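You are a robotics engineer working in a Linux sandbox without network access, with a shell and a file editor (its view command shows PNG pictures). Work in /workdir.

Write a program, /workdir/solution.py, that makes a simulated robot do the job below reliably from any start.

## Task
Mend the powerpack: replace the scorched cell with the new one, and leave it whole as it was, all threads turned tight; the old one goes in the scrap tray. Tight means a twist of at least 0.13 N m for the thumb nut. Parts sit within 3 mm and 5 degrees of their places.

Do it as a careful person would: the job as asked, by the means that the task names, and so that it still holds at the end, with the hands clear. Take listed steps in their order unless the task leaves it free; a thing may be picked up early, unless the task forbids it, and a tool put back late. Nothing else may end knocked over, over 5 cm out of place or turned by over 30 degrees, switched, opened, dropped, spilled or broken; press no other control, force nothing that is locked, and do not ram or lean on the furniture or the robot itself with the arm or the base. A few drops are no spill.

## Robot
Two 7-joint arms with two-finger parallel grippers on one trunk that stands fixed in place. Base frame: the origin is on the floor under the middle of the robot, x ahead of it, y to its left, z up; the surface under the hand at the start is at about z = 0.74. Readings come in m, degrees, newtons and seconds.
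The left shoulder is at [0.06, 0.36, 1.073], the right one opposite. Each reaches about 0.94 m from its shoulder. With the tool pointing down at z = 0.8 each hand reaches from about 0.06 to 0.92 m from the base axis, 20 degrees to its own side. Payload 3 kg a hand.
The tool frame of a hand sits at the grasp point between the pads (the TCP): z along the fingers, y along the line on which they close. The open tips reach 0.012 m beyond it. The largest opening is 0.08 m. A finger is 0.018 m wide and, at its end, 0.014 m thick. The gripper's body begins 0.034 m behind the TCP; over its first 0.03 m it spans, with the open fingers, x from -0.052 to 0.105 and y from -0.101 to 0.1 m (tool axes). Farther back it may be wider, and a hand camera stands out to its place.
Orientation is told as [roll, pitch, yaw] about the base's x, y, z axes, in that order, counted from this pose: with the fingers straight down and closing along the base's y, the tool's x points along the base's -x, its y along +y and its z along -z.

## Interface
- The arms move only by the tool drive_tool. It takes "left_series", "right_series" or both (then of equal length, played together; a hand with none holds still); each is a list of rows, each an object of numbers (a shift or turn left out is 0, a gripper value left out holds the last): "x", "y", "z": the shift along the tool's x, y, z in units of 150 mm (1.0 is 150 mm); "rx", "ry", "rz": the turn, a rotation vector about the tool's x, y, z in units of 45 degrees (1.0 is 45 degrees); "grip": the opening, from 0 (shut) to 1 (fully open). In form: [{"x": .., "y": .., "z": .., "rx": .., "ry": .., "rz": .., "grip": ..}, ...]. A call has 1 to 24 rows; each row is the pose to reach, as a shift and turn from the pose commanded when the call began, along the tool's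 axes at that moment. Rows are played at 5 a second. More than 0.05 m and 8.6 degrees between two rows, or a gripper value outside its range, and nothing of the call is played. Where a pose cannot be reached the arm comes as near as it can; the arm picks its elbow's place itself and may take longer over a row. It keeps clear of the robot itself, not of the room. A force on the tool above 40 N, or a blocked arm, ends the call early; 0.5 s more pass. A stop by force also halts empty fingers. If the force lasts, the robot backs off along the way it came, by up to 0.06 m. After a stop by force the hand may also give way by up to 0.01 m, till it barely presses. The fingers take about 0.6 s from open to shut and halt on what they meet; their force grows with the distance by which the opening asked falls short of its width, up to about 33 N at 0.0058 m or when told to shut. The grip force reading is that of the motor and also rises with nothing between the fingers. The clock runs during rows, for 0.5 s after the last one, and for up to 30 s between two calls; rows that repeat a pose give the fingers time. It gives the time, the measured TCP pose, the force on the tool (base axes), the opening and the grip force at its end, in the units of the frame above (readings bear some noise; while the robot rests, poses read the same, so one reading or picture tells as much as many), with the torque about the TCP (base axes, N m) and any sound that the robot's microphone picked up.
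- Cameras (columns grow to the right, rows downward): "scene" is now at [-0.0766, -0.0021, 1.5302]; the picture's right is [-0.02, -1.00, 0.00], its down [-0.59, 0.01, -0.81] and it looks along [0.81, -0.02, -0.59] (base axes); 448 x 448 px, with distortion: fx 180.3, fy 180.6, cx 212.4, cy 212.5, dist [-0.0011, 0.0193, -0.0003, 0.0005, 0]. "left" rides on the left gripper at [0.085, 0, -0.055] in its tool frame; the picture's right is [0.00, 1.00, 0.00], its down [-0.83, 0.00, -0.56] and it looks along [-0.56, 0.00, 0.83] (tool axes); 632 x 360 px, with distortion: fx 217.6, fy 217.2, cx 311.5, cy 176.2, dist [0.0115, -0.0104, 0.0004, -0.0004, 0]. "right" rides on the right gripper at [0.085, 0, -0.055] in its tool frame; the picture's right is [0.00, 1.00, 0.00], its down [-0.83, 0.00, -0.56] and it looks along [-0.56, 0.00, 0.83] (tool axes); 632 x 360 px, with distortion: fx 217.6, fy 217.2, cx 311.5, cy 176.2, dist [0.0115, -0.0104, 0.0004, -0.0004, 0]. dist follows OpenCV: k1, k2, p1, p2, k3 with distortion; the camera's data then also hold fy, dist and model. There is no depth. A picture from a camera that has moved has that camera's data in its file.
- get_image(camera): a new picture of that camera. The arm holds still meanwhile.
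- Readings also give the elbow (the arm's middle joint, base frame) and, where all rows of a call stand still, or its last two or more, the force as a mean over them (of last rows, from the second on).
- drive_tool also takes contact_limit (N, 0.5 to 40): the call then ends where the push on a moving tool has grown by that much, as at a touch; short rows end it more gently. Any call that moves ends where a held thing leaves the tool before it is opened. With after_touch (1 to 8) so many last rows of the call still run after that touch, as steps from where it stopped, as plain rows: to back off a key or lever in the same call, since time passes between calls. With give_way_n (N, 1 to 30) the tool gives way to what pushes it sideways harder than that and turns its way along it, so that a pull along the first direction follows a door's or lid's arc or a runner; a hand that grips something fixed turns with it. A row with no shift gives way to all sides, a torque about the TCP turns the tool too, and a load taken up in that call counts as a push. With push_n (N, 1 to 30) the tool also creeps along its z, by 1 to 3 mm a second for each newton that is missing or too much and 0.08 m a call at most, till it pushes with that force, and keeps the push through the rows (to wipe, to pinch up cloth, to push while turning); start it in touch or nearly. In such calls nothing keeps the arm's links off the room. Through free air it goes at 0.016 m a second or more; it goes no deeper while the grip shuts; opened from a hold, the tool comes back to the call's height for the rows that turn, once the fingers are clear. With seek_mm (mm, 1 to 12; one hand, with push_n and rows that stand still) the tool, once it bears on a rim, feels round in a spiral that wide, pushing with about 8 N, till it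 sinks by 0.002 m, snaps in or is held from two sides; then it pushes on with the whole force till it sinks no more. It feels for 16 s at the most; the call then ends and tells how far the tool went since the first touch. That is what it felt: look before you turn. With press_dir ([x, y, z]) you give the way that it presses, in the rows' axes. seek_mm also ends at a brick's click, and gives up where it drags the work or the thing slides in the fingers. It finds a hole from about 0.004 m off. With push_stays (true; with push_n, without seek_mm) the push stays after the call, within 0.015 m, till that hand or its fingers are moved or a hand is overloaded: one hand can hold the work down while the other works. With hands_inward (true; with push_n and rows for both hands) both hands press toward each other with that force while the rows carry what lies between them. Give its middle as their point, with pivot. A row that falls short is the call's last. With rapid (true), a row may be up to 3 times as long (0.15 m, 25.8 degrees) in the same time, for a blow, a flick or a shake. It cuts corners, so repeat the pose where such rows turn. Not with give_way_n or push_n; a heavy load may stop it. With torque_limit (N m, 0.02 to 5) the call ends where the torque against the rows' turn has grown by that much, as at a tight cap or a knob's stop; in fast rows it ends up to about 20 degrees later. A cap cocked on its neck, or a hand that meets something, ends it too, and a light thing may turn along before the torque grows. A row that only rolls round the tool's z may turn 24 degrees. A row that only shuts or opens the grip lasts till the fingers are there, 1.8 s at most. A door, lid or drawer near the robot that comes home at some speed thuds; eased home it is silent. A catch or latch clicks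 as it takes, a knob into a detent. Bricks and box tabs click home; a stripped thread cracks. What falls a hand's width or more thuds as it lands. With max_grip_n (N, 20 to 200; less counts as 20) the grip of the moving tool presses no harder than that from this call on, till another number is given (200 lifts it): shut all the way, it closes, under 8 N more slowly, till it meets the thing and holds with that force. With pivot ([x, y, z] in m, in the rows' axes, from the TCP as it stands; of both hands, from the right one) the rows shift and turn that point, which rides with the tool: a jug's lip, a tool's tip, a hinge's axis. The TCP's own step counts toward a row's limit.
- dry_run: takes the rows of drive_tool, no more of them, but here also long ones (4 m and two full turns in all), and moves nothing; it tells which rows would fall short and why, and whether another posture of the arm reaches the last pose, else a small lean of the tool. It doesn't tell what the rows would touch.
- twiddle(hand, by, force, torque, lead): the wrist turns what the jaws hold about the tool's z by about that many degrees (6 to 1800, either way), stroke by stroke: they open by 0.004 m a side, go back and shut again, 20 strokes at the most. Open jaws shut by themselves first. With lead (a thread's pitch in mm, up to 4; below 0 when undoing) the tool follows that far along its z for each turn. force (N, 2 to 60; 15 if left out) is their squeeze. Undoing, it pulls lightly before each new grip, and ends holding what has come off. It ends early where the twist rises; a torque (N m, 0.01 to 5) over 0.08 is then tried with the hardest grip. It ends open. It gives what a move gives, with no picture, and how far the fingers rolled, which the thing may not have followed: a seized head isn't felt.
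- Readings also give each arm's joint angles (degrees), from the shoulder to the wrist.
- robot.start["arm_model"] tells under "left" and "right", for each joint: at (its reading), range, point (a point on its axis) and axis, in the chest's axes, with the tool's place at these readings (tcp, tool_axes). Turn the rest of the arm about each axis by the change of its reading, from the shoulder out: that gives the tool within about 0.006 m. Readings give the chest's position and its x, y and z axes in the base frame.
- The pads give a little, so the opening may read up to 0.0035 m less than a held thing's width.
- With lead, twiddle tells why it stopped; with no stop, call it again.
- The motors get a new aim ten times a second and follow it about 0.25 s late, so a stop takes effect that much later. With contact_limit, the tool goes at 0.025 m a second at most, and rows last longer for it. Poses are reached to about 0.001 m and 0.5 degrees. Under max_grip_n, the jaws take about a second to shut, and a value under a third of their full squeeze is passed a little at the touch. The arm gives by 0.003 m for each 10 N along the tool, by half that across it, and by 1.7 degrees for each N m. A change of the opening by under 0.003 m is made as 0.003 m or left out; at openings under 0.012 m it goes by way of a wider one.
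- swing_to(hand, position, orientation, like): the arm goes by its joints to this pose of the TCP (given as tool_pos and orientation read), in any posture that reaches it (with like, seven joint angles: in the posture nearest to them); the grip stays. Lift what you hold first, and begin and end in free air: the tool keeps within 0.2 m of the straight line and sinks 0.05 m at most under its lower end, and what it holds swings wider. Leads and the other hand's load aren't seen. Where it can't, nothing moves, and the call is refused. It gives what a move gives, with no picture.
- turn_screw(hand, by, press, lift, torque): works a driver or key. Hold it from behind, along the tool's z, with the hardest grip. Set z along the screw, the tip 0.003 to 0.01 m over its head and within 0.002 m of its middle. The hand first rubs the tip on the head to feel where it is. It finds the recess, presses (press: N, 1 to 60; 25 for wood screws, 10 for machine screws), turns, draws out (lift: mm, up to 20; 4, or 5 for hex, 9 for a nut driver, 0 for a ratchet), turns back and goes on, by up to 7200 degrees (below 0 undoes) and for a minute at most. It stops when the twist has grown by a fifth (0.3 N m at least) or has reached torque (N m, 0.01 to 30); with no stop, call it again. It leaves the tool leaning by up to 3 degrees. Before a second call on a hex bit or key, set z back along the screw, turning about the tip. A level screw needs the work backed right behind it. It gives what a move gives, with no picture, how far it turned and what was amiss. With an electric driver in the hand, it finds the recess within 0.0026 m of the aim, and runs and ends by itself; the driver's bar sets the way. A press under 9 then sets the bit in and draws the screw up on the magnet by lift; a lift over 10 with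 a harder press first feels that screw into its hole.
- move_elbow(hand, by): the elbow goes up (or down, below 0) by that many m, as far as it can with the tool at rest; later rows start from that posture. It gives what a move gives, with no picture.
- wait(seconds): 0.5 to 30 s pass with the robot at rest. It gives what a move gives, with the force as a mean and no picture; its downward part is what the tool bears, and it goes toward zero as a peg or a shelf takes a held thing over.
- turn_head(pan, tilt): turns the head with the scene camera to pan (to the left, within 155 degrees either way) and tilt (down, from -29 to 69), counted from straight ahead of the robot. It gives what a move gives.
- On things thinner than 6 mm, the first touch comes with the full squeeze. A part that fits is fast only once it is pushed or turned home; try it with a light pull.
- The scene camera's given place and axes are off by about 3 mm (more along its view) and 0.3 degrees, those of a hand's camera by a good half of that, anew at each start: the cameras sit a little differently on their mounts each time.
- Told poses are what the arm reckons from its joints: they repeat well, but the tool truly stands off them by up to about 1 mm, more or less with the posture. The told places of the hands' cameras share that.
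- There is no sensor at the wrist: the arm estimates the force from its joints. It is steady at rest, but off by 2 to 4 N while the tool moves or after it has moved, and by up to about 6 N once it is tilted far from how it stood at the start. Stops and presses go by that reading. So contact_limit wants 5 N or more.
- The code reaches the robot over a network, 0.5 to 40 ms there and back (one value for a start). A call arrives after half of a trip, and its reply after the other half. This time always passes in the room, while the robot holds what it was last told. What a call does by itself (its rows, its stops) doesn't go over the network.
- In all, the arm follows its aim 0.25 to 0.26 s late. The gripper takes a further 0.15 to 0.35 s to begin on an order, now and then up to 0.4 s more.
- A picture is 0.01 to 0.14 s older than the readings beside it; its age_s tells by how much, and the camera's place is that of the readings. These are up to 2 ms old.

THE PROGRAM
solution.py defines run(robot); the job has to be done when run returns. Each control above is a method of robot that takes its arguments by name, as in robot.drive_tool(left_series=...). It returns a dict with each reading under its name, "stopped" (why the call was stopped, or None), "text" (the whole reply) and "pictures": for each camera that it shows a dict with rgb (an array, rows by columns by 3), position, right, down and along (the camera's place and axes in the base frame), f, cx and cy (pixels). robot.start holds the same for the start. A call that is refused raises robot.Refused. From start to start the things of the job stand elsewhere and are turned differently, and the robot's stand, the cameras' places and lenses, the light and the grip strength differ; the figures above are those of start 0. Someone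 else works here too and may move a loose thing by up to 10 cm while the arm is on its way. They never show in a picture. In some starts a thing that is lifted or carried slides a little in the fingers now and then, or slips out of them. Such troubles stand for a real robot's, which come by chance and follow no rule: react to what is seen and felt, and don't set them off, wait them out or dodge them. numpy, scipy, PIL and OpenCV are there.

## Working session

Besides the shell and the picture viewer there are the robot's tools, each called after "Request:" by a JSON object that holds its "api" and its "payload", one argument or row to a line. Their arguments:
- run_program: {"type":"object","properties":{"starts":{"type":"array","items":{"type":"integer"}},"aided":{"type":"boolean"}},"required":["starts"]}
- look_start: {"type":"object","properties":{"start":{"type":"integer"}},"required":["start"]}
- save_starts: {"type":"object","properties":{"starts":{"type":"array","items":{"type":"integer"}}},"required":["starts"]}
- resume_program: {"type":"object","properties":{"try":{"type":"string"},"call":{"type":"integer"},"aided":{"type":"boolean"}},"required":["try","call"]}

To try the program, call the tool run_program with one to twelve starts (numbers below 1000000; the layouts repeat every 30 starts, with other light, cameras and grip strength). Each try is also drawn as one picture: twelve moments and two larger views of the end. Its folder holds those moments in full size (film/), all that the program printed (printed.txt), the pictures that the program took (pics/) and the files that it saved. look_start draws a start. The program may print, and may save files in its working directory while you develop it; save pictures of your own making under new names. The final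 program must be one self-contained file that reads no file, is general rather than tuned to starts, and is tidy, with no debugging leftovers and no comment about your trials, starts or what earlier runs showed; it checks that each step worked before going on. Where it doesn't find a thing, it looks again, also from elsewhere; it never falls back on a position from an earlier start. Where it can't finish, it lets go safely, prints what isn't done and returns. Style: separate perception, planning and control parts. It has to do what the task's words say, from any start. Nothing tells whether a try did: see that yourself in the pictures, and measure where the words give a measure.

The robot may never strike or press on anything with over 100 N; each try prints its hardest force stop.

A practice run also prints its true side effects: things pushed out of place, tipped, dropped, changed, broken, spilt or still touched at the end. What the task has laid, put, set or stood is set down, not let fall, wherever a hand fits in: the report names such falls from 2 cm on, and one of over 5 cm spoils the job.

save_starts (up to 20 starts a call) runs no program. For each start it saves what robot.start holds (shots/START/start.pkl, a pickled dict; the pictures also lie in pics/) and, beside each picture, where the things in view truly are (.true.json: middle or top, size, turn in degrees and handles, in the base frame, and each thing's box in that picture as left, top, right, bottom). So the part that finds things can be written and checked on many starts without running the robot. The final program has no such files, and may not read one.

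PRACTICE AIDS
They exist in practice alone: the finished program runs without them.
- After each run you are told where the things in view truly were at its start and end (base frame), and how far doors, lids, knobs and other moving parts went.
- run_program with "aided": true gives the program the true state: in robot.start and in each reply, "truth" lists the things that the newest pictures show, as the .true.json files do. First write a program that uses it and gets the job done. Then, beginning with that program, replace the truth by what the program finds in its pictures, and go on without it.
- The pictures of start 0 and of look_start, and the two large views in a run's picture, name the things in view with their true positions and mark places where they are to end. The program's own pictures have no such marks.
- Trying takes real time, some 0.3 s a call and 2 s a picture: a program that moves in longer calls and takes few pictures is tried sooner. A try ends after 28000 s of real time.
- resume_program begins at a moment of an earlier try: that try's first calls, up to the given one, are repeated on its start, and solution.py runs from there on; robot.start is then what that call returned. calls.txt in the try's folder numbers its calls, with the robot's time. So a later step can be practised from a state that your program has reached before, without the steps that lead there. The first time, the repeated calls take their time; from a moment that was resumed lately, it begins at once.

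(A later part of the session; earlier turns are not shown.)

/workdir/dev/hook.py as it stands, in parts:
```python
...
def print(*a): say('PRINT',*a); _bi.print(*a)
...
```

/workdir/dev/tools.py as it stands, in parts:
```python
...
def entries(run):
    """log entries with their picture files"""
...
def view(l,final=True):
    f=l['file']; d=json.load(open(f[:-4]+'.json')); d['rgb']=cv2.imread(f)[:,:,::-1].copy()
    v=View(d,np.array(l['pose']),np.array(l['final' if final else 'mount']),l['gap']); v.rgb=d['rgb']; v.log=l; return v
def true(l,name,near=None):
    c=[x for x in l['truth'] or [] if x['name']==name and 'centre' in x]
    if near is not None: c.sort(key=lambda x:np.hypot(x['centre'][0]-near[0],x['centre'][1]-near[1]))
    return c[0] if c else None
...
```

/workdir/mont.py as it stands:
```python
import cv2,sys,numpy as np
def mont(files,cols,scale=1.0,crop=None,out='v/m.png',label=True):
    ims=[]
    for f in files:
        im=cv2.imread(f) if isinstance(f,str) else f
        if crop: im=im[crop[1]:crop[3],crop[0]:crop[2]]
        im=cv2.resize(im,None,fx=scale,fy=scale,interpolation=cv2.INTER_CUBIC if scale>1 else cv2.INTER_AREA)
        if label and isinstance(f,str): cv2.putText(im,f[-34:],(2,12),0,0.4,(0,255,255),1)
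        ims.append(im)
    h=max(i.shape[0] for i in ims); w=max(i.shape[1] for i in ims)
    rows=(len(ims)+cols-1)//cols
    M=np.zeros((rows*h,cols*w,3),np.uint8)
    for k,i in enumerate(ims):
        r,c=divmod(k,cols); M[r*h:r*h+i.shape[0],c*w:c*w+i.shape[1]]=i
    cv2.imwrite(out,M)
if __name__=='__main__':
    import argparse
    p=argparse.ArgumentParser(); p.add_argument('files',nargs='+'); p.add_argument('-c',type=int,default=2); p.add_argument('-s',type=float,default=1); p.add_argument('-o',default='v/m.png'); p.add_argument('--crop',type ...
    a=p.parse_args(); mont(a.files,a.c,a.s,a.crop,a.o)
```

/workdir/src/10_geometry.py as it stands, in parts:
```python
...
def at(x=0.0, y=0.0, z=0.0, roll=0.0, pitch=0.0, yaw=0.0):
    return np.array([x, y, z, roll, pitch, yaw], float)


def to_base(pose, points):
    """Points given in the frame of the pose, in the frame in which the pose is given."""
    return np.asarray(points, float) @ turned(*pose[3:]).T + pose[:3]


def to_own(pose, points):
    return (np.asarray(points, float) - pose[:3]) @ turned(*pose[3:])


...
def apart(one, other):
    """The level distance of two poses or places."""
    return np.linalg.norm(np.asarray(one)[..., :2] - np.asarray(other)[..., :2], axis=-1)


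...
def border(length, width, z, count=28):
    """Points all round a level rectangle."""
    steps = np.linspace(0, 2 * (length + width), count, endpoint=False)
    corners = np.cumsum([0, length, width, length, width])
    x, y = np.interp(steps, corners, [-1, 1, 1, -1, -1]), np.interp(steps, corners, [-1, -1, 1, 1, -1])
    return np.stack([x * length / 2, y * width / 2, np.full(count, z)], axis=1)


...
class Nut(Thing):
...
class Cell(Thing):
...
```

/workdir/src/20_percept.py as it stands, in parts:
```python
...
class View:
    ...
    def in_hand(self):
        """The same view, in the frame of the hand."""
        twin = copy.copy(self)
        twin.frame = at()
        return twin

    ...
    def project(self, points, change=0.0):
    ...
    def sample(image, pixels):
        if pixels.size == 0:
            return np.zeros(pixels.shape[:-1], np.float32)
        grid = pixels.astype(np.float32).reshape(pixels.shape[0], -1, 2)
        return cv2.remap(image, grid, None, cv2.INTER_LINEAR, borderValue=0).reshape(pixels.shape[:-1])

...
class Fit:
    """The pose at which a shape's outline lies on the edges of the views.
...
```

```bash
cd /workdir && ls runs | tail -12 && cut -c1-210 runs/023_start3/trace.txt | head -150; cat dev/tools.py; cat dev/show.py
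```

```text
020_start1
020_start3
021_start1
021_start3
022_start12
022_start3
022_start5
022_start8
023_start1
023_start12
023_start3
023_start7
  46.4   #14 pack [512.5 55.8 740.0 | 0.0 0.0 90.1] lid {-1: 0.0, 1: -0.0} true [0.513, 0.055, 0.79] yaw -90.0 tilt 0
  65.7   mount [-0.4 0.5 -0.5 | -0.2 -0.2 0.1] seat [0.0 0.0 75.0 | 0.0 -0.0 0.0]
  68.4   #30 pack [512.1 55.9 740.0 | 0.0 0.0 90.2] lid {-1: 0.4, 1: 0.5} true [0.513, 0.055, 0.79] yaw -90.0 tilt 0
  68.4 #30 remove_nut -1
 142.6   #36 twiddle -1080 0.21 -> -890.0 [0.5125, -0.0093, 0.8456] [0.2, -0.4, -99.4] None
 217.8   #39 twiddle -1080 0.21 -> -900.0 [0.5126, -0.0106, 0.8476] [0.6, -0.3, -98.8] None
 264.0   #42 twiddle -1080 0.21 -> -540.0 [0.5115, -0.0095, 0.8539] [0.3, -0.2, -99.1] it has come off its thread and is still held
 265.3   #43 take 0.0201 [-0.0 0.0 -13.4 | 0.0 -0.0 0.0]
 275.0 #48 set_down [392.0 56.0 740.0 | 0.0 0.0 45.0]
 278.5   #51 hold same [-0.0 0.0 -13.4 | 0.0 -0.0 0.0] centre [391.8  55.4 786.3] true [0.392, 0.055, 0.786] yaw -139.0 tilt 1
 283.8   #54 touch 4.8 over 749.4 [392.7 55.8 754.2 | -0.1 0.0 45.0]
 288.6   #58 sight thumb nut True [392.7 55.5 740.0 | 0.0 0.0 0.0] true [0.393, 0.055, 0.746] yaw -139.0 tilt 0
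 292.8   #62 pack [511.7 53.6 740.0 | 0.0 0.0 90.4] lid {1: 0.5} true [0.512, 0.053, 0.79] yaw -90.0 tilt 0
 292.8 #62 remove_nut 1
 366.2   #67 twiddle -1080 0.21 -> -900.0 [0.5101, 0.1167, 0.846] [0.4, 0.5, -89.5] None
 442.0   #70 twiddle -1080 0.21 -> -900.0 [0.5092, 0.1171, 0.8478] [0.3, 0.2, -89.1] None
 488.7   #73 twiddle -1080 0.21 -> -540.0 [0.5106, 0.1163, 0.8544] [0.3, 0.6, -88.9] it has come off its thread and is still held
 490.0   #74 take 0.0201 [0.1 0.0 -13.4 | 0.0 0.0 0.0]
 500.0 #79 set_down [340.0 52.0 740.0 | 0.0 0.0 45.0]
 503.4   #82 hold SLID [-0.5 -0.2 -12.6 | 0.1 -6.0 0.0] centre [339.2  50.2 786.7] true [0.34, 0.051, 0.785] yaw -137.0 tilt 0
 508.4   #85 touch 6.3 over 748.5 [341.3 53.4 754.8 | -0.1 5.9 44.9]
 513.1   #89 sight thumb nut True [340.1 51.9 740.0 | 0.0 0.0 0.0] true [0.34, 0.051, 0.746] yaw -137.0 tilt 0
 517.4   #93 pack [511.5 54.1 740.0 | 0.0 0.0 91.3] lid {} true [0.512, 0.053, 0.79] yaw -89.0 tilt 0
 517.4 #93 remove_lid
 527.3   #98 take 0.0435 [0.1 0.0 -13.4 | 0.0 0.0 0.0]
 533.8 #102 set_down [368.0 120.0 740.0 | 0.0 0.0 1.2]
 537.2   #105 hold same [0.1 0.0 -13.4 | 0.0 0.0 0.0] centre [368.3 120.  787.8] true [0.368, 0.12, 0.788] yaw -179.0 tilt 0
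 542.6   #108 touch 3.9 over 749.4 [368.3 121.5 753.3 | 0.3 -0.1 1.1]
 546.8   #112 sight lid True [368.3 121.2 740.0 | 0.0 0.0 1.4] true [0.369, 0.121, 0.747] yaw -179.0 tilt 0
 551.1   #116 pack [511.2 54.1 740.0 | 0.0 0.0 91.1] frame {} true [0.512, 0.053, 0.79] yaw -89.0 tilt 0
 551.1 #116 remove_frame
 562.4   #123 take 0.0333 [-0.4 0.0 -13.5 | 0.0 0.2 0.0]
 569.1 #127 set_down [388.0 200.0 740.0 | 0.0 0.0 1.2]
 572.5   #130 hold same [-0.4 0.0 -13.5 | 0.0 0.2 0.0] centre [388.6 200.3 784.3] true [0.389, 0.2, 0.784] yaw -179.0 tilt 0
 578.3   #133 touch 4.2 over 749.5 [389.1 201.1 753.7 | 0.1 -0.2 1.1]
 582.5   #137 sight frame True [388.9 201.7 740.0 | 0.0 0.0 1.4] true [0.39, 0.201, 0.744] yaw -179.0 tilt 0
 586.5   #141 pack [511.1 53.8 740.0 | 0.0 0.0 91.2] oxoo {} true [0.512, 0.053, 0.79] yaw -89.0 tilt 0
 586.5 #141 scrap_old
 597.2   #148 take 0.0173 [-0.2 0.0 -63.2 | 0.0 0.2 0.0]
 602.9   #152 sight scrap tray True [467.1 -88.5 740.0 | 0.0 0.0 101.2] true [0.468, -0.091, 0.752] yaw 11.0 tilt 0
 602.9 #152 set_down [467.1 -88.5 744.0 | 0.0 0.0 90.0]
 604.9   #154 hold same [-0.2 0.0 -63.2 | 0.0 0.2 0.0] centre [466.8 -88.3 816.6] true [0.467, -0.088, 0.817] yaw -90.0 tilt 0
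 610.4   #157 touch 3.7 over 803.2 [467.5 -87.8 806.9 | 0.0 0.1 90.2]
 614.6   #161 sight scorched cell True [467.6 -86.6 740.0 | 0.0 0.0 0.0] true [0.468, -0.088, 0.777] yaw -90.0 tilt 0
 615.8   #163 sight scrap tray True [467.4 -87.7 740.0 | 0.0 0.0 101.1] true [0.468, -0.091, 0.752] yaw 11.0 tilt 0
 620.1   #166 pack [510.9 54.1 740.0 | 0.0 0.0 91.2] o-oo {} true [0.512, 0.053, 0.79] yaw -89.0 tilt 0
 620.1 #166 insert_new
 620.1 #166 pick_up new cell None
 625.1   #169 sight new cell True [462.5 266.1 740.0 | 0.0 0.0 0.0] true [0.463, 0.266, 0.773] yaw 59.0 tilt 0
 630.2   #173 take 0.0173 [-0.1 0.0 -62.8 | 0.0 -0.1 0.0]
 631.5 #174 seat [-11.3 0.0 8.0 | 0.0 0.0 0.0] 0.036 0.008
 638.9   #180 hold same [-0.1 0.0 -62.8 | 0.0 -0.1 0.0] centre [510.6  42.5 898.4] true [0.511, 0.042, 0.899] yaw 60.0 tilt 0
 645.9   #183 touch 3.9 over 806.8 [511.5 43.1 810.7 | -0.2 0.1 91.3]
 652.7   #188 pack [510.8 54.3 740.0 | 0.0 0.0 91.1] oooo {} true [0.512, 0.053, 0.79] yaw -89.0 tilt 0
 652.7 #188 replace_frame
 652.7 #188 pick_up frame [0.0 0.0 66.0 | 0.0 0.0 0.0]
 656.5   #191 sight frame True [389.1 201.8 740.0 | 0.0 0.0 1.4] true [0.39, 0.201, 0.744] yaw -179.0 tilt 0
 663.1   #196 take 0.0337 [0.1 0.0 -12.8 | 0.0 0.1 0.0]
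 664.4 #197 seat [0.0 0.0 66.0 | 0.0 0.0 0.0] 0.099 0.003
 672.4   #203 hold same [0.1 0.0 -12.8 | 0.0 0.1 0.0] centre [510.8  54.7 869.2] true [0.511, 0.054, 0.869] yaw -89.0 tilt 0
 682.8   #209 touch 4.2 over 814.8 [511.3 54.0 819.0 | -0.1 -0.2 91.4]
 689.6   #214 pack [511.1 54.7 740.0 | 0.0 0.0 91.2] frame {} true [0.512, 0.053, 0.79] yaw -89.0 tilt 0
 689.6 #214 replace_lid
 689.6 #214 pick_up lid [0.0 0.0 75.0 | 0.0 -0.0 0.0]
 693.0   #217 sight lid True [368.1 121.5 740.0 | 0.0 0.0 1.4] true [0.369, 0.121, 0.747] yaw -179.0 tilt 0
 700.8   #223 take 0.0435 [-0.3 0.0 -13.1 | 0.0 -0.0 0.0]
 702.1 #224 seat [0.0 0.0 75.0 | 0.0 -0.0 0.0] 0.099 0.003
 710.1   #230 hold same [-0.3 0.0 -13.1 | 0.0 -0.0 0.0] centre [511.1  54.9 872.8] true [0.512, 0.054, 0.873] yaw -89.0 tilt 0
 716.4   #233 touch 4.0 over 824.1 [511.8 55.0 828.1 | 0.1 -0.1 91.4]
 722.1   frame shows True
 724.9   #240 pack [511.3 54.5 740.0 | 0.0 0.0 91.3] lid {} true [0.512, 0.053, 0.79] yaw -89.0 tilt 0
 724.9 #240 replace_nut -1
 724.9 #240 pick_up thumb nut None
 728.8   #243 sight thumb nut True [392.8 55.4 740.0 | 0.0 0.0 0.0] true [0.393, 0.055, 0.746] yaw -139.0 tilt 0
 736.2   #249 take 0.0201 [-0.1 0.0 -13.7 | 0.0 -0.0 0.0]
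 737.5 #250 seat [-63.0 0.0 95.0 | 0.0 0.0 0.0] 0.099 0.002
 746.3   #256 hold same [-0.1 0.0 -13.7 | 0.0 -0.0 0.0] centre [513.2  -8.6 871.4] true [0.514, -0.01, 0.872] yaw -33.0 tilt 0
 752.4   #261 touch 3.3 over 844.7 [512.7 -8.3 848.0 | 0.0 0.1 91.0]
 818.9   #263 twiddle 1440 0.12 -> 1090.0 [0.5105, -0.012, 0.8459] [-0.6, 0.2, -99.6] None
 882.6   #266 twiddle 1440 0.12 -> 900.0 [0.5092, -0.0136, 0.8444] [-0.7, 0.1, -100.2] None
 943.8   #269 twiddle 1440 0.12 -> 597.0 [0.5118, -0.0111, 0.8439] [-0.5, 0.4, 80.2] the twist at the wrist rose to the torque asked for
 948.8   #273 pack [513.9 51.2 740.0 | 0.0 0.0 87.8] lid {-1: -0.6} true [0.513, 0.05, 0.79] yaw -91.0 tilt 0
 948.8 #273 replace_nut 1
 948.8 #273 pick_up thumb nut None
 953.9   #276 sight thumb nut True [340.1 52.1 740.0 | 0.0 0.0 0.0] true [0.34, 0.051, 0.746] yaw -137.0 tilt 0
 959.5   #280 take 0.0197 [-0.1 0.0 -13.7 | 0.0 -0.0 0.0]
 960.9 #281 seat [63.0 0.0 95.0 | 0.0 0.0 0.0] 0.099 0.002
 967.2   #287 hold SLID [-0.7 -0.2 -12.0 | 0.1 -5.6 0.0] centre [516.3 112.7 873. ] true [0.517, 0.113, 0.871] yaw -139.0 tilt 0
 972.8   #292 touch 10.0 over 842.9 [515.8 115.7 852.9 | -0.2 5.7 88.0]
 973.8   #294 hold same [-0.7 -0.2 -12.0 | 0.1 -5.6 0.0] centre [515.7 113.8 849.6] true [0.516, 0.114, 0.848] yaw -139.0 tilt 6
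 979.2   #299 touch 9.7 over 842.9 [516.4 117.6 852.6 | 0.2 5.7 88.0]
 980.2   #301 hold same [-0.7 -0.2 -12.0 | 0.1 -5.6 0.0] centre [516.5 115.7 849.3] true [0.517, 0.116, 0.848] yaw -139.0 tilt 6
 985.9   #306 touch 9.7 over 842.9 [514.9 117.1 852.6 | -0.3 5.6 87.5]
 986.8   #308 hold same [-0.7 -0.2 -12.0 | 0.1 -5.6 0.0] centre [514.8 115.2 849.4] true [0.515, 0.115, 0.848] yaw -139.0 tilt 6
 992.5   #313 touch 10.1 over 842.9 [515.2 115.2 853.0 | 0.2 5.7 88.0]
 993.5   #315 hold same [-0.7 -0.2 -12.0 | 0.1 -5.6 0.0] centre [515.  112.7 848.8] true [0.515, 0.113, 0.847] yaw -139.0 tilt 6
 999.1   #320 touch 10.2 over 842.9 [517.1 115.1 853.1 | -0.3 5.6 88.0]
1000.0   #322 hold same [-0.7 -0.2 -12.0 | 0.1 -5.6 0.0] centre [516.2 112.5 848.9] true [0.517, 0.113, 0.847] yaw -139.0 tilt 6
1005.7   #327 touch 10.0 over 842.9 [517.9 116.2 852.9 | 0.3 5.7 87.5]
1006.6   #329 hold same [-0.7 -0.2 -12.0 | 0.1 -5.6 0.0] centre [518.1 114.3 849.7] true [0.518, 0.114, 0.848] yaw -139.0 tilt 6
1011.2   #333 touch 9.9 over 842.9 [517.9 117.3 852.8 | -0.3 5.6 88.0]
1012.2   #335 hold same [-0.7 -0.2 -12.0 | 0.1 -5.6 0.0] centre [517.8 115.1 849. ] true [0.518, 0.115, 0.847] yaw -139.0 tilt 6
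1017.6   #340 touch 9.8 over 842.9 [516.6 119.5 852.7 | 0.1 5.3 87.7]
1018.5   #342 hold same [-0.7 -0.2 -12.0 | 0.1 -5.6 0.0] centre [516.7 117.4 849.2] true [0.517, 0.118, 0.848] yaw -139.0 tilt 5
1024.4   #347 touch 9.6 over 842.9 [514.1 118.5 852.5 | 0.0 5.7 87.7]
1025.3   #349 hold same [-0.7 -0.2 -12.0 | 0.1 -5.6 0.0] centre [514.2 115.6 849.2] true [0.515, 0.116, 0.848] yaw -139.0 tilt 6
1028.9   #352 touch 8.9 over 842.9 [513.5 115.5 851.8 | -0.1 5.7 88.2]
1029.9   #354 hold same [-0.7 -0.2 -12.0 | 0.1 -5.6 0.0] centre [513.3 114.8 849.3] true [0.514, 0.115, 0.848] yaw -139.0 tilt 6
1035.7   #359 touch 8.8 over 842.9 [513.4 115.0 851.7 | -0.1 5.6 87.7]
1036.7   #361 hold same [-0.7 -0.2 -12.0 | 0.1 -5.6 0.0] centre [513.4 111.9 849.3] true [0.514, 0.112, 0.848] yaw -139.0 tilt 6
1042.4   #366 touch 10.4 over 842.9 [515.4 113.2 853.3 | -0.1 5.6 87.7]
1043.3   #368 hold same [-0.7 -0.2 -12.0 | 0.1 -5.6 0.0] centre [515.3 111.2 848.7] true [0.516, 0.111, 0.847] yaw -139.0 tilt 6
1049.0   #373 touch 10.4 over 842.9 [518.9 114.6 853.3 | -0.1 5.6 87.7]
1049.9   #375 hold same [-0.7 -0.2 -12.0 | 0.1 -5.6 0.0] centre [519.1 112.5 848.5] true [0.519, 0.113, 0.847] yaw -139.0 tilt 6
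1055.5   #380 touch 9.7 over 842.9 [520.0 116.8 852.6 | -0.1 5.6 88.2]
1056.5   #382 hold same [-0.7 -0.2 -12.0 | 0.1 -5.6 0.0] centre [520.  114.7 849.9] true [0.52, 0.115, 0.848] yaw -139.0 tilt 6
1061.1   #386 touch 9.9 over 842.9 [518.3 118.3 852.8 | -0.1 5.6 87.7]
1062.0 PRINT While trying to screw the second thumb nut on: the thumb nut does not go into its place.
1067.7 #390 set_down [396.0 52.0 740.0 | 0.0 0.0 -45.0]
1071.1   #393 hold same [-0.7 -0.2 -12.0 | 0.1 -5.6 0.0] centre [396.2  52.  786.7] true [0.397, 0.051, 0.785] yaw 88.0 tilt 6
1076.1   #396 touch 6.3 over 747.9 [397.6 50.5 754.2 | -0.2 5.7 -45.1]
1080.2   #400 sight thumb nut True [396.3 51.7 740.0 | 0.0 0.0 0.0] true [0.397, 0.051, 0.746] yaw 88.0 tilt 0
1084.4   #404 pack [514.3 51.1 740.0 | 0.0 0.0 87.7] lid {-1: -0.4} true [0.513, 0.05, 0.79] yaw -91.0 tilt 0
1084.4 #404 replace_nut 1
1084.4 #404 pick_up thumb nut None
1088.2   #407 sight thumb nut True [396.2 51.8 740.0 | 0.0 0.0 0.0] true [0.397, 0.051, 0.746] yaw 88.0 tilt 0
1094.2   #411 take 0.0197 [0.2 0.0 -13.4 | 0.0 -0.1 0.0]
1095.5 #412 seat [63.0 0.0 95.0 | 0.0 0.0 0.0] 0.099 0.002
1104.1   #418 hold SLID [-0.3 -0.2 -11.8 | 0.1 -5.9 0.0] centre [517.  112.8 873.2] true [0.517, 0.113, 0.872] yaw -169.0 tilt 0
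1109.7   #423 touch 9.9 over 842.7 [516.6 116.5 852.6 | 0.2 5.8 87.9]
1110.7   #425 hold same [-0.3 -0.2 -11.8 | 0.1 -5.9 0.0] centre [516.9 115.1 849.9] true [0.517, 0.115, 0.848] yaw -169.0 tilt 6
1116.3   #430 touch 9.7 over 842.7 [516.5 118.0 852.4 | -0.3 6.0 87.5]
1117.3   #432 hold same [-0.3 -0.2 -11.8 | 0.1 -5.9 0.0] centre [516.8 116.5 849.3] true [0.517, 0.117, 0.848] yaw -169.0 tilt 6
1122.8   #437 touch 9.9 over 842.7 [514.8 117.2 852.6 | 0.2 6.1 87.5]
1123.8   #439 hold same [-0.3 -0.2 -11.8 | 0.1 -5.9 0.0] centre [514.9 115.8 849.5] true [0.515, 0.116, 0.848] yaw -169.0 tilt 6
1129.5   #444 touch 10.2 over 842.7 [515.0 115.0 852.9 | -0.3 5.5 87.5]
1130.5   #446 hold same [-0.3 -0.2 -11.8 | 0.1 -5.9 0.0] centre [515.1 113.4 849.2] true [0.515, 0.113, 0.848] yaw -169.0 tilt 6
1134.8   #450 touch 10.2 over 842.7 [517.5 115.0 852.9 | 0.2 6.1 88.0]
1135.7   #452 hold same [-0.3 -0.2 -11.8 | 0.1 -5.9 0.0] centre [517.5 113.4 849. ] true [0.518, 0.113, 0.847] yaw -169.0 tilt 6
1140.1   #456 touch 10.4 over 842.7 [517.7 114.5 853.1 | -0.3 6.0 87.5]
1141.0   #458 hold same [-0.3 -0.2 -11.8 | 0.1 -5.9 0.0] centre [518.  113.1 849. ] true [0.518, 0.113, 0.847] yaw -169.0 tilt 6
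1146.7   #463 touch 10.1 over 842.7 [518.9 116.5 852.8 | -0.1 5.7 87.8]
1147.7   #465 hold same [-0.3 -0.2 -11.8 | 0.1 -5.9 0.0] centre [519.1 114.7 848.9] true [0.519, 0.115, 0.847] yaw -169.0 tilt 6
1152.2   #469 touch 9.8 over 842.7 [517.0 118.8 852.5 | -0.2 6.2 87.8]
1153.2   #471 hold same [-0.3 -0.2 -11.8 | 0.1 -5.9 0.0] centre [517.2 117.3 849.3] true [0.517, 0.118, 0.848] yaw -169.0 tilt 6
1156.8   #474 touch 9.9 over 842.7 [514.3 118.4 852.6 | -0.1 5.7 87.3]
1157.7   #476 hold same [-0.3 -0.2 -11.8 | 0.1 -5.9 0.0] centre [514.4 116.8 849.5] true [0.515, 0.117, 0.848] yaw -169.0 tilt 6
1163.4   #481 touch 9.3 over 842.7 [513.4 116.2 852.0 | -0.2 6.2 87.8]
1164.3   #483 hold same [-0.3 -0.2 -11.8 | 0.1 -5.9 0.0] centre [513.9 115.  848.7] true [0.514, 0.115, 0.847] yaw -169.0 tilt 6
1170.0   #488 touch 10.4 over 842.7 [514.7 113.7 853.1 | 0.2 5.7 87.5]
import json,glob,os,sys
import numpy as np, cv2
np.set_printoptions(suppress=True,linewidth=200,precision=2)
src=''.join(open(f).read() for f in sorted(glob.glob('/workdir/src/*.py')))
exec(compile(src,'src','exec'),globals())
def F(p): return 'None' if p is None else '[%.1f %.1f %.1f | %.1f %.1f %.1f]'%(p[0]*1e3,p[1]*1e3,p[2]*1e3,*p[3:])
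def entries(run):
    """log entries with their picture files"""
    run=run if '/' in run else '/workdir/runs/'+run
    log=json.load(open(run+'/log.json'))
    fs={s:[f for f in sorted(glob.glob(run+'/pics/*_%s.png'%s),key=lambda f:int(os.path.basename(f).split('_')[0])) if not os.path.basename(f).startswith('000_')] for s in ('left','right')}
    for s in fs:
        L=[l for l in log if l['side']==s]
        if len(L)==len(fs[s]):
            for l,f in zip(L,fs[s]): l['file']=f
        else:
            P=[(f,np.array(json.load(open(f[:-4]+'.json'))['position'])) for f in fs[s]]; k=0
            for l in L:
                eye=to_base(np.array(l['pose']),View.EYE)
                while k<len(P) and np.linalg.norm(P[k][1]-eye)>0.006: k+=1
                if k<len(P): l['file']=P[k][0]; k+=1
    last={s:[l for l in log if l['side']==s][-1]['mount'] for s in fs if any(l['side']==s for l in log)}
    for l in log: l['final']=last[l['side']]
    return [l for l in log if 'file' in l]
def view(l,final=True):
    f=l['file']; d=json.load(open(f[:-4]+'.json')); d['rgb']=cv2.imread(f)[:,:,::-1].copy()
    v=View(d,np.array(l['pose']),np.array(l['final' if final else 'mount']),l['gap']); v.rgb=d['rgb']; v.log=l; return v
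def true(l,name,near=None):
    c=[x for x in l['truth'] or [] if x['name']==name and 'centre' in x]
    if near is not None: c.sort(key=lambda x:np.hypot(x['centre'][0]-near[0],x['centre'][1]-near[1]))
    return c[0] if c else None
def draw(e,s=3,pad=25,crop=True):
    im=cv2.resize(e.view.rgb[:,:,::-1],None,fx=s,fy=s,interpolation=cv2.INTER_CUBIC)
    q=lambda p:tuple(np.int32(np.round(((p+0.5)*s-0.5)*16)).tolist())
    for p,n,o,st in zip(e.pixels,e.normal,e.offset,e.strength):
        cv2.circle(im,q(p),16,(0,255,0) if st>0.3 and abs(o)<1.2 else (0,0,255),-1,cv2.LINE_AA,4)
        if st>0.3: cv2.line(im,q(p),q(p+n*o*4),(0,255,255),1,cv2.LINE_AA,4)
    if crop and len(e.pixels):
        l,t=np.maximum(0,(e.pixels.min(0)-pad)*s).astype(int); r,b=((e.pixels.max(0)+pad)*s).astype(int); im=im[t:b,l:r]
    return im
sys.path.insert(0,'/workdir')
from mont import mont
from tools import *
ims=[]
for a in sys.argv[1:]:
    run,ns=a.split(':'); f={l['n']:l['file'] for l in entries(run)}
    for n in map(int,ns.split(',')):
        k=min(f,key=lambda x:abs(x-n)); im=cv2.imread(f[k]); cv2.putText(im,'%s %d'%(run,k),(2,12),0,0.45,(0,255,255),1); ims.append(im)
mont(ims,2,1.25 if len(ims)<=4 else 1.1,out='/workdir/v/a.png')
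```

```bash
cd /workdir/dev && cat holds.py; cat u5.py; nproc; free -g | head -2; python3 show.py 023_start12:330,333 023_start1:180,220
```

```text
from tools import *
N={'lid':'contact lid','frame':'cell frame'}; CZ={'lid':0.0075,'frame':0.0045,'thumb nut':0.0065}
for run in sys.argv[1:]:
    log=json.load(open('/workdir/runs/%s/log.json'%run)); last=None
    for l in log:
        if l['held']:
            t=true(l,N.get(l['held'],l['held']),l['pose'])
            if not t: continue
            c=to_own(np.array(l['pose']),t['centre'])*1e3; c[2]-=CZ.get(l['held'],0.033)*1e3
            key=(l['held'],tuple(np.round(c/2.0)))
            if last is None or last[0]!=l['held'] or np.abs(last[1]-c).max()>1.3 or last[2]<l['n']-25:
                print(run,l['n'],l['held'],c.round(1),'tilt',t['tilt'],'hand pitch %.0f'%l['pose'][4],'yaw %.0f'%nearest_turn(t['yaw']-l['pose'][5],0,180) if l['held'] in N else '','gap',l['gap'])
            last=(l['held'],c,l['n'])
from tools import *
import time
P=lattice(np.arange(0.16,0.96,0.004),np.arange(-0.6,0.7,0.004),[TABLE])
def places(v,near,r=0.15):
    p=P[apart(P,near)<r]
    return p[~np.isnan(v.share('wood',p[:,None]+(0,0,0.015))),:2]
for run in sys.argv[1:]:
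    print('==',run)
    for l in entries(run):
        if l['by'][0]!='look' or l['held']: continue
        v=view(l); out=[]
        for name,th in (('contact lid',Lid('l')),('cell frame',Frame('f')),('thumb nut',Nut('n'))):
            for t in [x for x in l['truth'] if x['name']==name and x['centre'][2]<0.77]:
                if name=='cell frame' and true(l,'contact lid') and apart(true(l,'contact lid')['centre'],t['centre'])<0.01: continue
                px=v.project(np.array(t['centre']))
                sure,pose=detect(v,th,places(v,t['centre'],0.15 if th.period else 0.025))
                out.append('%s@%d,%d z%.0f t%s %.2f %s'%(name[-5:],*px,t['centre'][2]*1e3,t['tilt'],sure,'' if pose is None else '(%.0f %.0f z%.0f %.0f)'%(*(pose[:2]-t['centre'][:2])*1e3,pose[2]*1e3,nearest_turn(pose[5]-t['yaw'],0,180) if th.period else 0)))
        if out: print(l['n'],l['by'][2][:7],' | '.join(out))
2
               total        used        free      shared  buff/cache   available
Mem:               3           0           3           0           0           3
```

View /workdir/v/a.png

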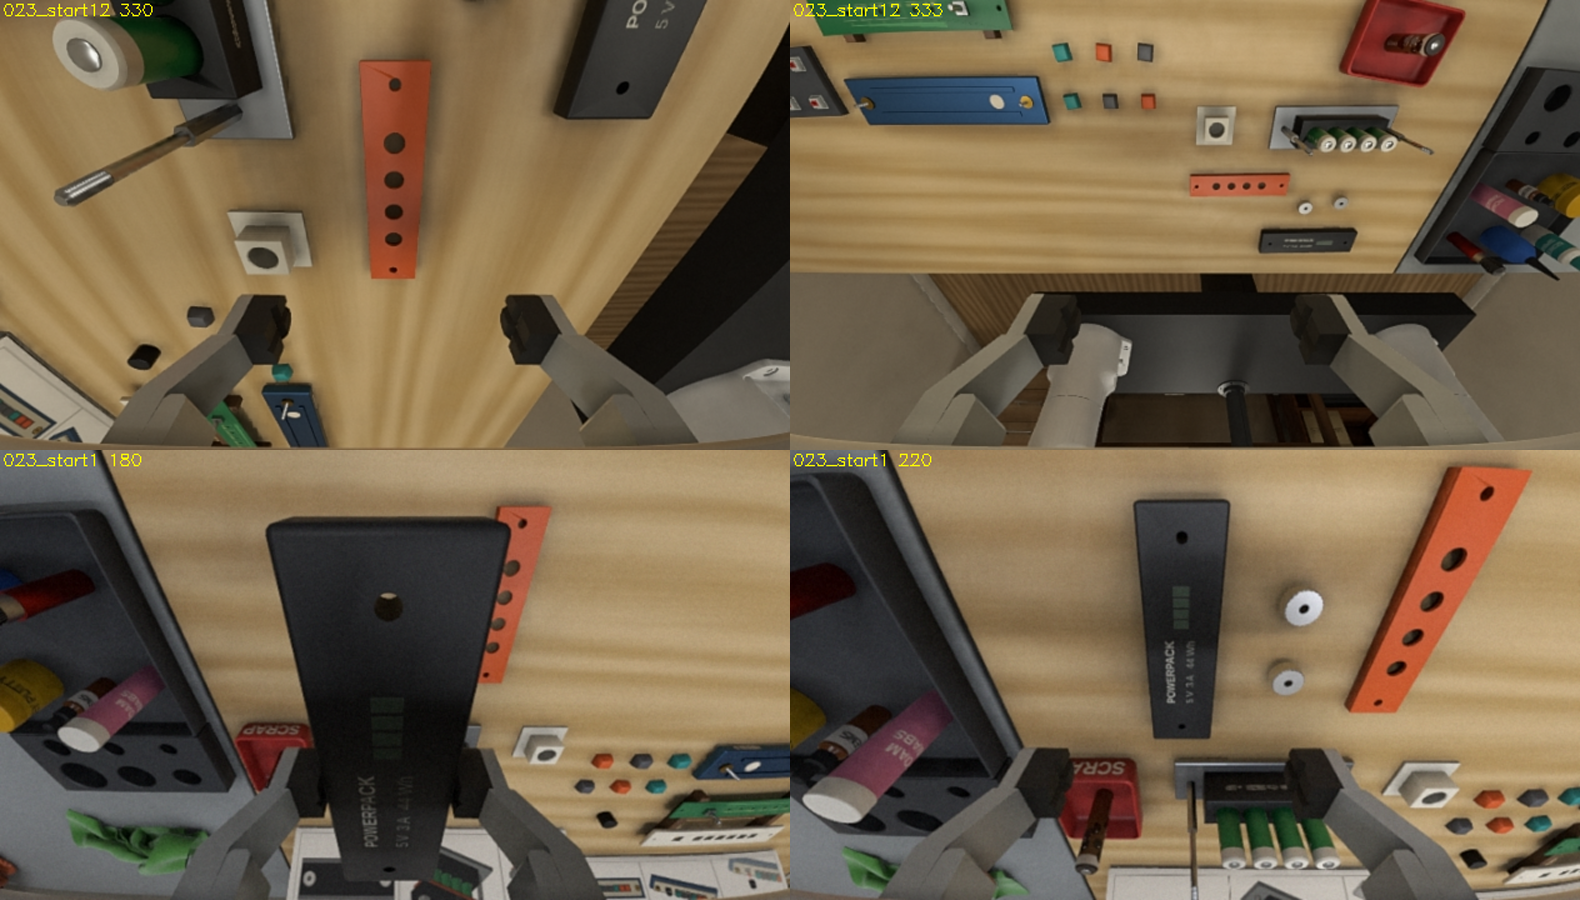

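```bash
cd /workdir/dev && cat > u6.py <<'E'
from tools import *
def norm(v):
    smooth = cv2.GaussianBlur(v.rgb.astype(np.float32), (0, 0), 0.7)
    r, g, b = np.log(smooth + 8).transpose(2, 0, 1)
    wood = (r - g > 0.05) & (r - g < 0.4) & (g - b > 0.2) & (g - b < 0.8) & (g > np.log(70)) & (v.clear > 0)
    if wood.mean() > 0.03: smooth *= np.array([190.0, 156.0, 103.0], np.float32) / np.median(smooth[wood], axis=0)
    return np.log(smooth+8)
for run in sys.argv[1:]:
    res={'frame':[],'tray':[]}
    for l in entries(run):
        if l['held'] or l['by'][0]!='look': continue
        v=view(l); L=norm(v)
        for k,name,pts in (('frame','cell frame',border(0.12,0.026,0.0045,20)),('tray','scrap tray',border(0.06,0.09,0.012,20))):
            t=true(l,name); lid=true(l,'contact lid')
            if not t or (k=='frame' and lid and apart(lid['centre'],t['centre'])<0.01): continue
            px=v.project(to_base(at(*t['centre'],yaw=t['yaw']),pts)); ok=v.sample(v.clear,px)>0.99
            if ok.mean()<0.7: continue
            c=np.array([v.sample(L[:,:,i].copy(),px[ok]) for i in range(3)]); 
            res[k].append((np.median(c[0]-c[1]),np.median(c[1]-c[2]),np.exp(np.median(c[0]))-8))
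    for k,a in res.items():
        if a: a=np.array(a); print(run,k,len(a),'r-g',np.percentile(a[:,0],[0,50,100]),'g-b',np.percentile(a[:,1],[0,50,100]),'R',np.percentile(a[:,2],[0,50,100]))
E
python3 u6.py 023_start1 023_start3 023_start7 023_start12 022_start5 022_start8 2>&1 | tail -20
```

```text
022_start5 tray 6 r-g [1.01 1.17 1.28] g-b [0.1  0.13 0.2 ] R [ 90.36 106.   116.2 ]
022_start8 tray 5 r-g [1.06 1.15 1.26] g-b [0.13 0.17 0.22] R [ 99.72 106.25 127.63]
```

```bash
cd /workdir/dev && cat > u7.py <<'E'
from tools import *
TH={'thumb nut':Nut('n'),'new cell':Cell('c'),'scorched cell':Cell('o',True)}; CZ={'thumb nut':0.0065}
for run in sys.argv[1:]:
    last=-99
    for l in entries(run):
        if l['held'] in TH and l['by'][0]=='check_hold' and abs(l['pose'][4])<1:
            if l['n']-last<12: last=l['n']; continue
            last=l['n']
            th=TH[l['held']]; t=true(l,l['held'],l['pose']); v=view(l,False).in_hand()
            c=to_own(np.array(l['pose']),t['centre'])*1e3; c[2]-=CZ.get(l['held'],0.033)*1e3
            h=at(z=-th.hold_at)
            a=Fit([v],th.shape,h,(0.0003,0.0005,0.0002,0,0,0),reaches=(3,2))
            b=Fit([v],th.shape,h,(0.0003,0.0005,0.004,0,0,0),reaches=(16,11,7,4,3,2))
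            d=Fit([v],th.shape,h,(0.002,0.0005,0.004,0,0,0),reaches=(16,11,7,4,3,2))
            print(run[4:],l['n'],l['held'][:5],'true',c.round(1),t['tilt'],'| stay %.2f'%a.support,(a.pose[:3]*1e3).round(1),'| z %.2f'%b.support,(b.pose[:3]*1e3).round(1),'| xz %.2f'%d.support,(d.pose[:3]*1e3).round(1))
E
python3 u7.py 023_start1 023_start3 023_start7 023_start12 2>&1 | tail -60
```

```text
(no output)
```

```bash
cd /workdir/dev && python3 - <<'E'
from tools import *
L=entries('023_start3'); print(len(L)); 
for l in L[:20]: print(l['n'],l['by'],l['held'])
E
```

```text
162
5 ['_look2', 'look', 'look_from', 'survey', 'take_stock', 'work', 'run'] None
7 ['_look2', 'look', 'look_from', 'survey', 'take_stock', 'work', 'run'] None
9 ['_look2', 'look', 'look_from', 'survey', 'take_stock', 'work', 'run'] None
11 ['_look2', 'look', 'look_from', 'survey', 'take_stock', 'work', 'run'] None
14 ['_look2', 'look', 'look_from', 'close_in', 'inspect', 'survey'] None
18 ['_look2', 'look', 'look_from', 'calibrate', 'survey', 'take_stock'] None
21 ['_look2', 'look', 'look_from', 'calibrate', 'survey', 'take_stock'] None
24 ['_look2', 'look', 'look_from', 'calibrate', 'survey', 'take_stock'] None
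27 ['_look2', 'look', 'look_from', 'calibrate', 'survey', 'take_stock'] None
30 ['_look2', 'look', 'look_from', 'close_in', 'inspect', 'take_stock'] None
48 ['_look2', 'look', 'look_from', 'look_beside', 'park', 'remove_nut'] thumb nut
51 ['_look2', 'check_hold', 'set_down', 'park', 'remove_nut'] thumb nut
58 ['_look2', 'look', 'look_from', 'close_in', 'park', 'remove_nut'] None
62 ['_look2', 'look', 'look_from', 'close_in', 'inspect', 'take_stock'] None
79 ['_look2', 'look', 'look_from', 'look_beside', 'park', 'remove_nut'] thumb nut
82 ['_look2', 'check_hold', 'set_down', 'park', 'remove_nut'] thumb nut
89 ['_look2', 'look', 'look_from', 'close_in', 'park', 'remove_nut'] None
93 ['_look2', 'look', 'look_from', 'close_in', 'inspect', 'take_stock'] None
102 ['_look2', 'look', 'look_from', 'look_beside', 'park', 'remove_lid'] lid
105 ['_look2', 'check_hold', 'set_down', 'park', 'remove_lid'] lid
```

```bash
cd /workdir/dev && sed -i "s/    for l in log: l\['final'\]=last\[l\['side'\]\]/    for l in log: l['final']=last[l['side']]; l['by']=[x for x in l['by'] if x!='_look2']/" tools.py && python3 u6.py 023_start1 023_start3 023_start7 023_start12 2>&1 | tail -20; python3 u7.py 023_start1 023_start3 023_start7 023_start12 2>&1 | tail -60
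```

```text
023_start1 frame 5 r-g [0.7  0.76 0.8 ] g-b [0.43 0.54 0.58] R [156.37 203.   234.19]
023_start1 tray 35 r-g [0.91 1.04 1.36] g-b [0.1  0.13 0.16] R [ 82.11  96.91 121.04]
023_start3 frame 7 r-g [0.67 0.77 0.8 ] g-b [0.4  0.58 0.63] R [169.09 182.83 211.09]
023_start3 tray 33 r-g [0.89 1.12 1.27] g-b [0.12 0.15 0.21] R [ 93.17 103.99 125.29]
023_start7 frame 24 r-g [0.59 0.68 0.78] g-b [0.33 0.45 0.62] R [133.85 198.41 230.78]
023_start7 tray 40 r-g [0.95 1.06 1.39] g-b [0.12 0.16 0.21] R [ 91.41 119.3  149.94]
023_start12 frame 91 r-g [0.59 0.69 0.81] g-b [0.33 0.4  0.61] R [161.08 212.32 230.42]
023_start12 tray 23 r-g [1.   1.32 1.42] g-b [0.17 0.21 0.24] R [ 90.9   98.46 107.03]
start1 51 thumb true [  0.3   0.4 -14.7] 0 | stay 0.95 [ -0.1  -0.3 -13.6] | z 0.95 [ -0.   -0.3 -13.6] | xz 0.96 [ -1.   -0.4 -13. ]
start1 84 thumb true [ -0.    0.4 -15.1] 0 | stay 0.73 [ -0.5  -0.4 -13.8] | z 0.82 [ -0.   -0.4 -14.4] | xz 0.82 [ -0.2  -0.4 -14.2]
start1 131 scorc true [  0.1  -0.  -63.2] 1 | stay 0.65 [  0.   -0.6 -63.1] | z 0.66 [  0.1  -0.6 -63.2] | xz 0.67 [  0.4  -0.6 -63.4]
start1 159 new c true [  0.5  -0.1 -63.8] 0 | stay 0.77 [  0.1  -0.4 -63. ] | z 0.90 [  0.2  -0.3 -64.1] | xz 0.88 [  1.   -0.3 -64.6]
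start1 295 thumb true [ -0.7   0.4 -12.6] 0 | stay 0.51 [  0.2  -0.3 -13.3] | z 0.56 [ -0.   -0.2 -12.8] | xz 0.65 [ -1.3  -0.3 -12. ]
start1 326 thumb true [ -0.4  -0.3 -13.4] 0 | stay 0.57 [  0.3  -0.3 -13.3] | z 0.68 [ -0.   -0.2 -12.7] | xz 0.67 [ -1.3  -0.3 -11.8]
start1 451 thumb true [ -1.2  -0.1 -13.5] 0 | stay 0.56 [  0.2  -0.3 -13.4] | z 0.56 [ -0.   -0.3 -13.1] | xz 0.61 [ -0.9  -0.3 -12.3]
start1 606 thumb true [ -1.4  -0.4 -12.7] 0 | stay 0.40 [  0.1  -0.3 -13.4] | z 0.59 [ -0.   -0.2 -12.3] | xz 0.67 [ -1.   -0.3 -11.5]
start1 724 thumb true [  0.3   0.2 -13. ] 0 | stay 0.42 [  0.2  -0.4 -13.4] | z 0.65 [ -0.   -0.3 -12.1] | xz 0.66 [ -1.2  -0.4 -11.4]
start3 51 thumb true [ -0.1  -0.4 -13.7] 1 | stay 0.65 [ -0.3  -0.2 -13.7] | z 0.70 [ -0.   -0.1 -13.9] | xz 0.65 [ -0.7  -0.2 -13.4]
start3 82 thumb true [ -0.   -0.2 -14.3] 0 | stay 0.73 [ -0.2  -0.2 -13.6] | z 0.73 [ -0.   -0.1 -13.9] | xz 0.73 [ -0.5  -0.1 -13.6]
start3 154 scorc true [  0.2  -0.2 -62.8] 0 | stay 0.67 [  0.2  -0.3 -63. ] | z 0.67 [  0.1  -0.3 -62.9] | xz 0.67 [  0.5  -0.3 -63.1]
start3 180 new c true [ -0.7  -0.4 -62.2] 0 | stay 0.85 [ -0.1   0.2 -63.2] | z 0.84 [  0.2   0.2 -63.6] | xz 0.94 [  1.7   0.2 -64.6]
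start3 256 thumb true [ -1.5  -0.8 -13.1] 0 | stay 0.67 [  0.   -0.1 -13.5] | z 0.65 [ -0.   -0.1 -13.4] | xz 0.67 [ -1.5  -0.2 -12.5]
start3 287 thumb true [ -1.1  -0.8 -14.1] 0 | stay 0.66 [  0.   -0.1 -13.5] | z 0.68 [ -0.   -0.1 -13.4] | xz 0.68 [ -1.4  -0.1 -12.4]
start3 418 thumb true [ -0.8  -0.2 -13. ] 0 | stay 0.69 [  0.3  -0.2 -13.3] | z 0.67 [ -0.   -0.2 -12.9] | xz 0.69 [ -1.3  -0.2 -12.1]
start3 557 thumb true [ -2.   -1.  -14.5] 0 | stay 0.67 [ -0.3  -0.1 -13.7] | z 0.65 [ -0.   -0.1 -13.9] | xz 0.69 [ -1.2  -0.1 -13.1]
start3 684 thumb true [  0.    0.6 -12.8] 0 | stay 0.84 [  0.4  -0.2 -13.2] | z 0.84 [ -0.   -0.2 -12.8] | xz 0.84 [ -0.6  -0.2 -12.4]
start3 711 thumb true [ -2.   -0.5 -13. ] 0 | stay 0.66 [ -0.1  -0.1 -13.6] | z 0.66 [ -0.   -0.1 -13.7] | xz 0.66 [ -1.2  -0.1 -12.9]
start3 839 thumb true [ -0.5  -0.2 -13.1] 0 | stay 0.68 [  0.1  -0.1 -13.4] | z 0.67 [ -0.   -0.1 -13.2] | xz 0.68 [ -1.4  -0.2 -12.4]
start7 52 thumb true [ -0.4  -0.4 -13.4] 1 | stay 0.80 [  0.5   0.  -13.2] | z 0.79 [ -0.    0.  -12.7] | xz 0.79 [ -0.9   0.  -12.1]
start7 83 thumb true [ -1.   -0.1 -12.9] 0 | stay 0.82 [  0.3  -0.1 -13.3] | z 0.63 [ -0.   -0.1 -12.8] | xz 0.65 [ -0.7  -0.1 -12.3]
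start7 199 scorc true [  0.7  -0.3 -62.8] 1 | stay 0.55 [ -0.2  -0.4 -63.1] | z 0.62 [  0.1  -0.4 -64.2] | xz 0.66 [  1.4  -0.5 -66.1]
start7 228 new c true [  3.7  -0.2 -62.8] 1 | stay 0.56 [  0.1  -0.3 -63. ] | z 0.64 [  0.1  -0.3 -63.6] | xz 0.88 [  2.8  -0.4 -65.2]
start7 252 new c true [ -0.4   0.  -62.3] 0 | stay 0.60 [  0.    0.1 -63. ] | z 0.65 [  0.1   0.1 -64.7] | xz 0.80 [  1.9  -0.  -66.1]
start7 345 thumb true [  0.7   0.6 -14.2] 0 | stay 0.64 [ -0.5  -0.1 -13.8] | z 0.65 [ -0.   -0.1 -14.2] | xz 0.68 [ -1.1  -0.1 -13.5]
start7 378 thumb true [  0.6  -0.1 -13.3] 0 | stay 0.53 [  0.   -0.  -13.5] | z 0.51 [ -0.   -0.  -13.5] | xz 0.53 [ -0.7  -0.  -13. ]
start7 508 thumb true [ -0.2  -0.3 -13.2] 0 | stay 0.60 [ -0.2  -0.1 -13.6] | z 0.60 [ -0.   -0.1 -13.7] | xz 0.64 [ -1.   -0.1 -13.1]
start7 634 thumb true [  0.2  -0.3 -12.8] 0 | stay 0.62 [ -0.1  -0.1 -13.6] | z 0.61 [ -0.   -0.1 -13.7] | xz 0.63 [ -1.3  -0.1 -12.9]
start7 762 thumb true [ -0.8   0.1 -15.3] 0 | stay 0.01 [ -0.    0.  -13.5] | z 0.59 [ -0.   -0.2 -15.9] | xz 0.61 [ -1.3  -0.2 -15. ]
start7 913 thumb true [ -0.1   0.2 -12.9] 0 | stay 0.65 [  0.2  -0.1 -13.4] | z 0.66 [ -0.   -0.1 -13.1] | xz 0.68 [ -1.2  -0.1 -12.3]
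start12 51 thumb true [  0.7   0.1 -16. ] 0 | stay 0.46 [ -0.6  -0.2 -13.9] | z 0.78 [  0.   -0.1 -15.3] | xz 0.78 [  0.7  -0.1 -15.7]
start12 82 thumb true [  1.1   0.2 -13.8] 0 | stay 0.77 [  0.   -0.2 -13.5] | z 0.77 [  0.   -0.2 -13.5] | xz 0.77 [  0.9  -0.2 -14.1]
start12 163 scorc true [  0.1  -0.8 -62.6] 1 | stay 0.78 [ -0.   -0.4 -63. ] | z 0.78 [ -0.   -0.4 -63.1] | xz 0.78 [ -0.   -0.4 -63.1]
start12 189 new c true [  0.1  -0.  -62.3] 0 | stay 0.52 [  0.   0. -63.] | z 0.69 [  0.3   0.1 -63.9] | xz 0.86 [  1.4   0.3 -64.8]
start12 319 new c true [ -0.4  -0.3 -62.3] 0 | stay 0.85 [  0.1   0.  -63.1] | z 0.89 [  0.3  -0.  -63.8] | xz 0.92 [  1.2  -0.  -64.5]
```

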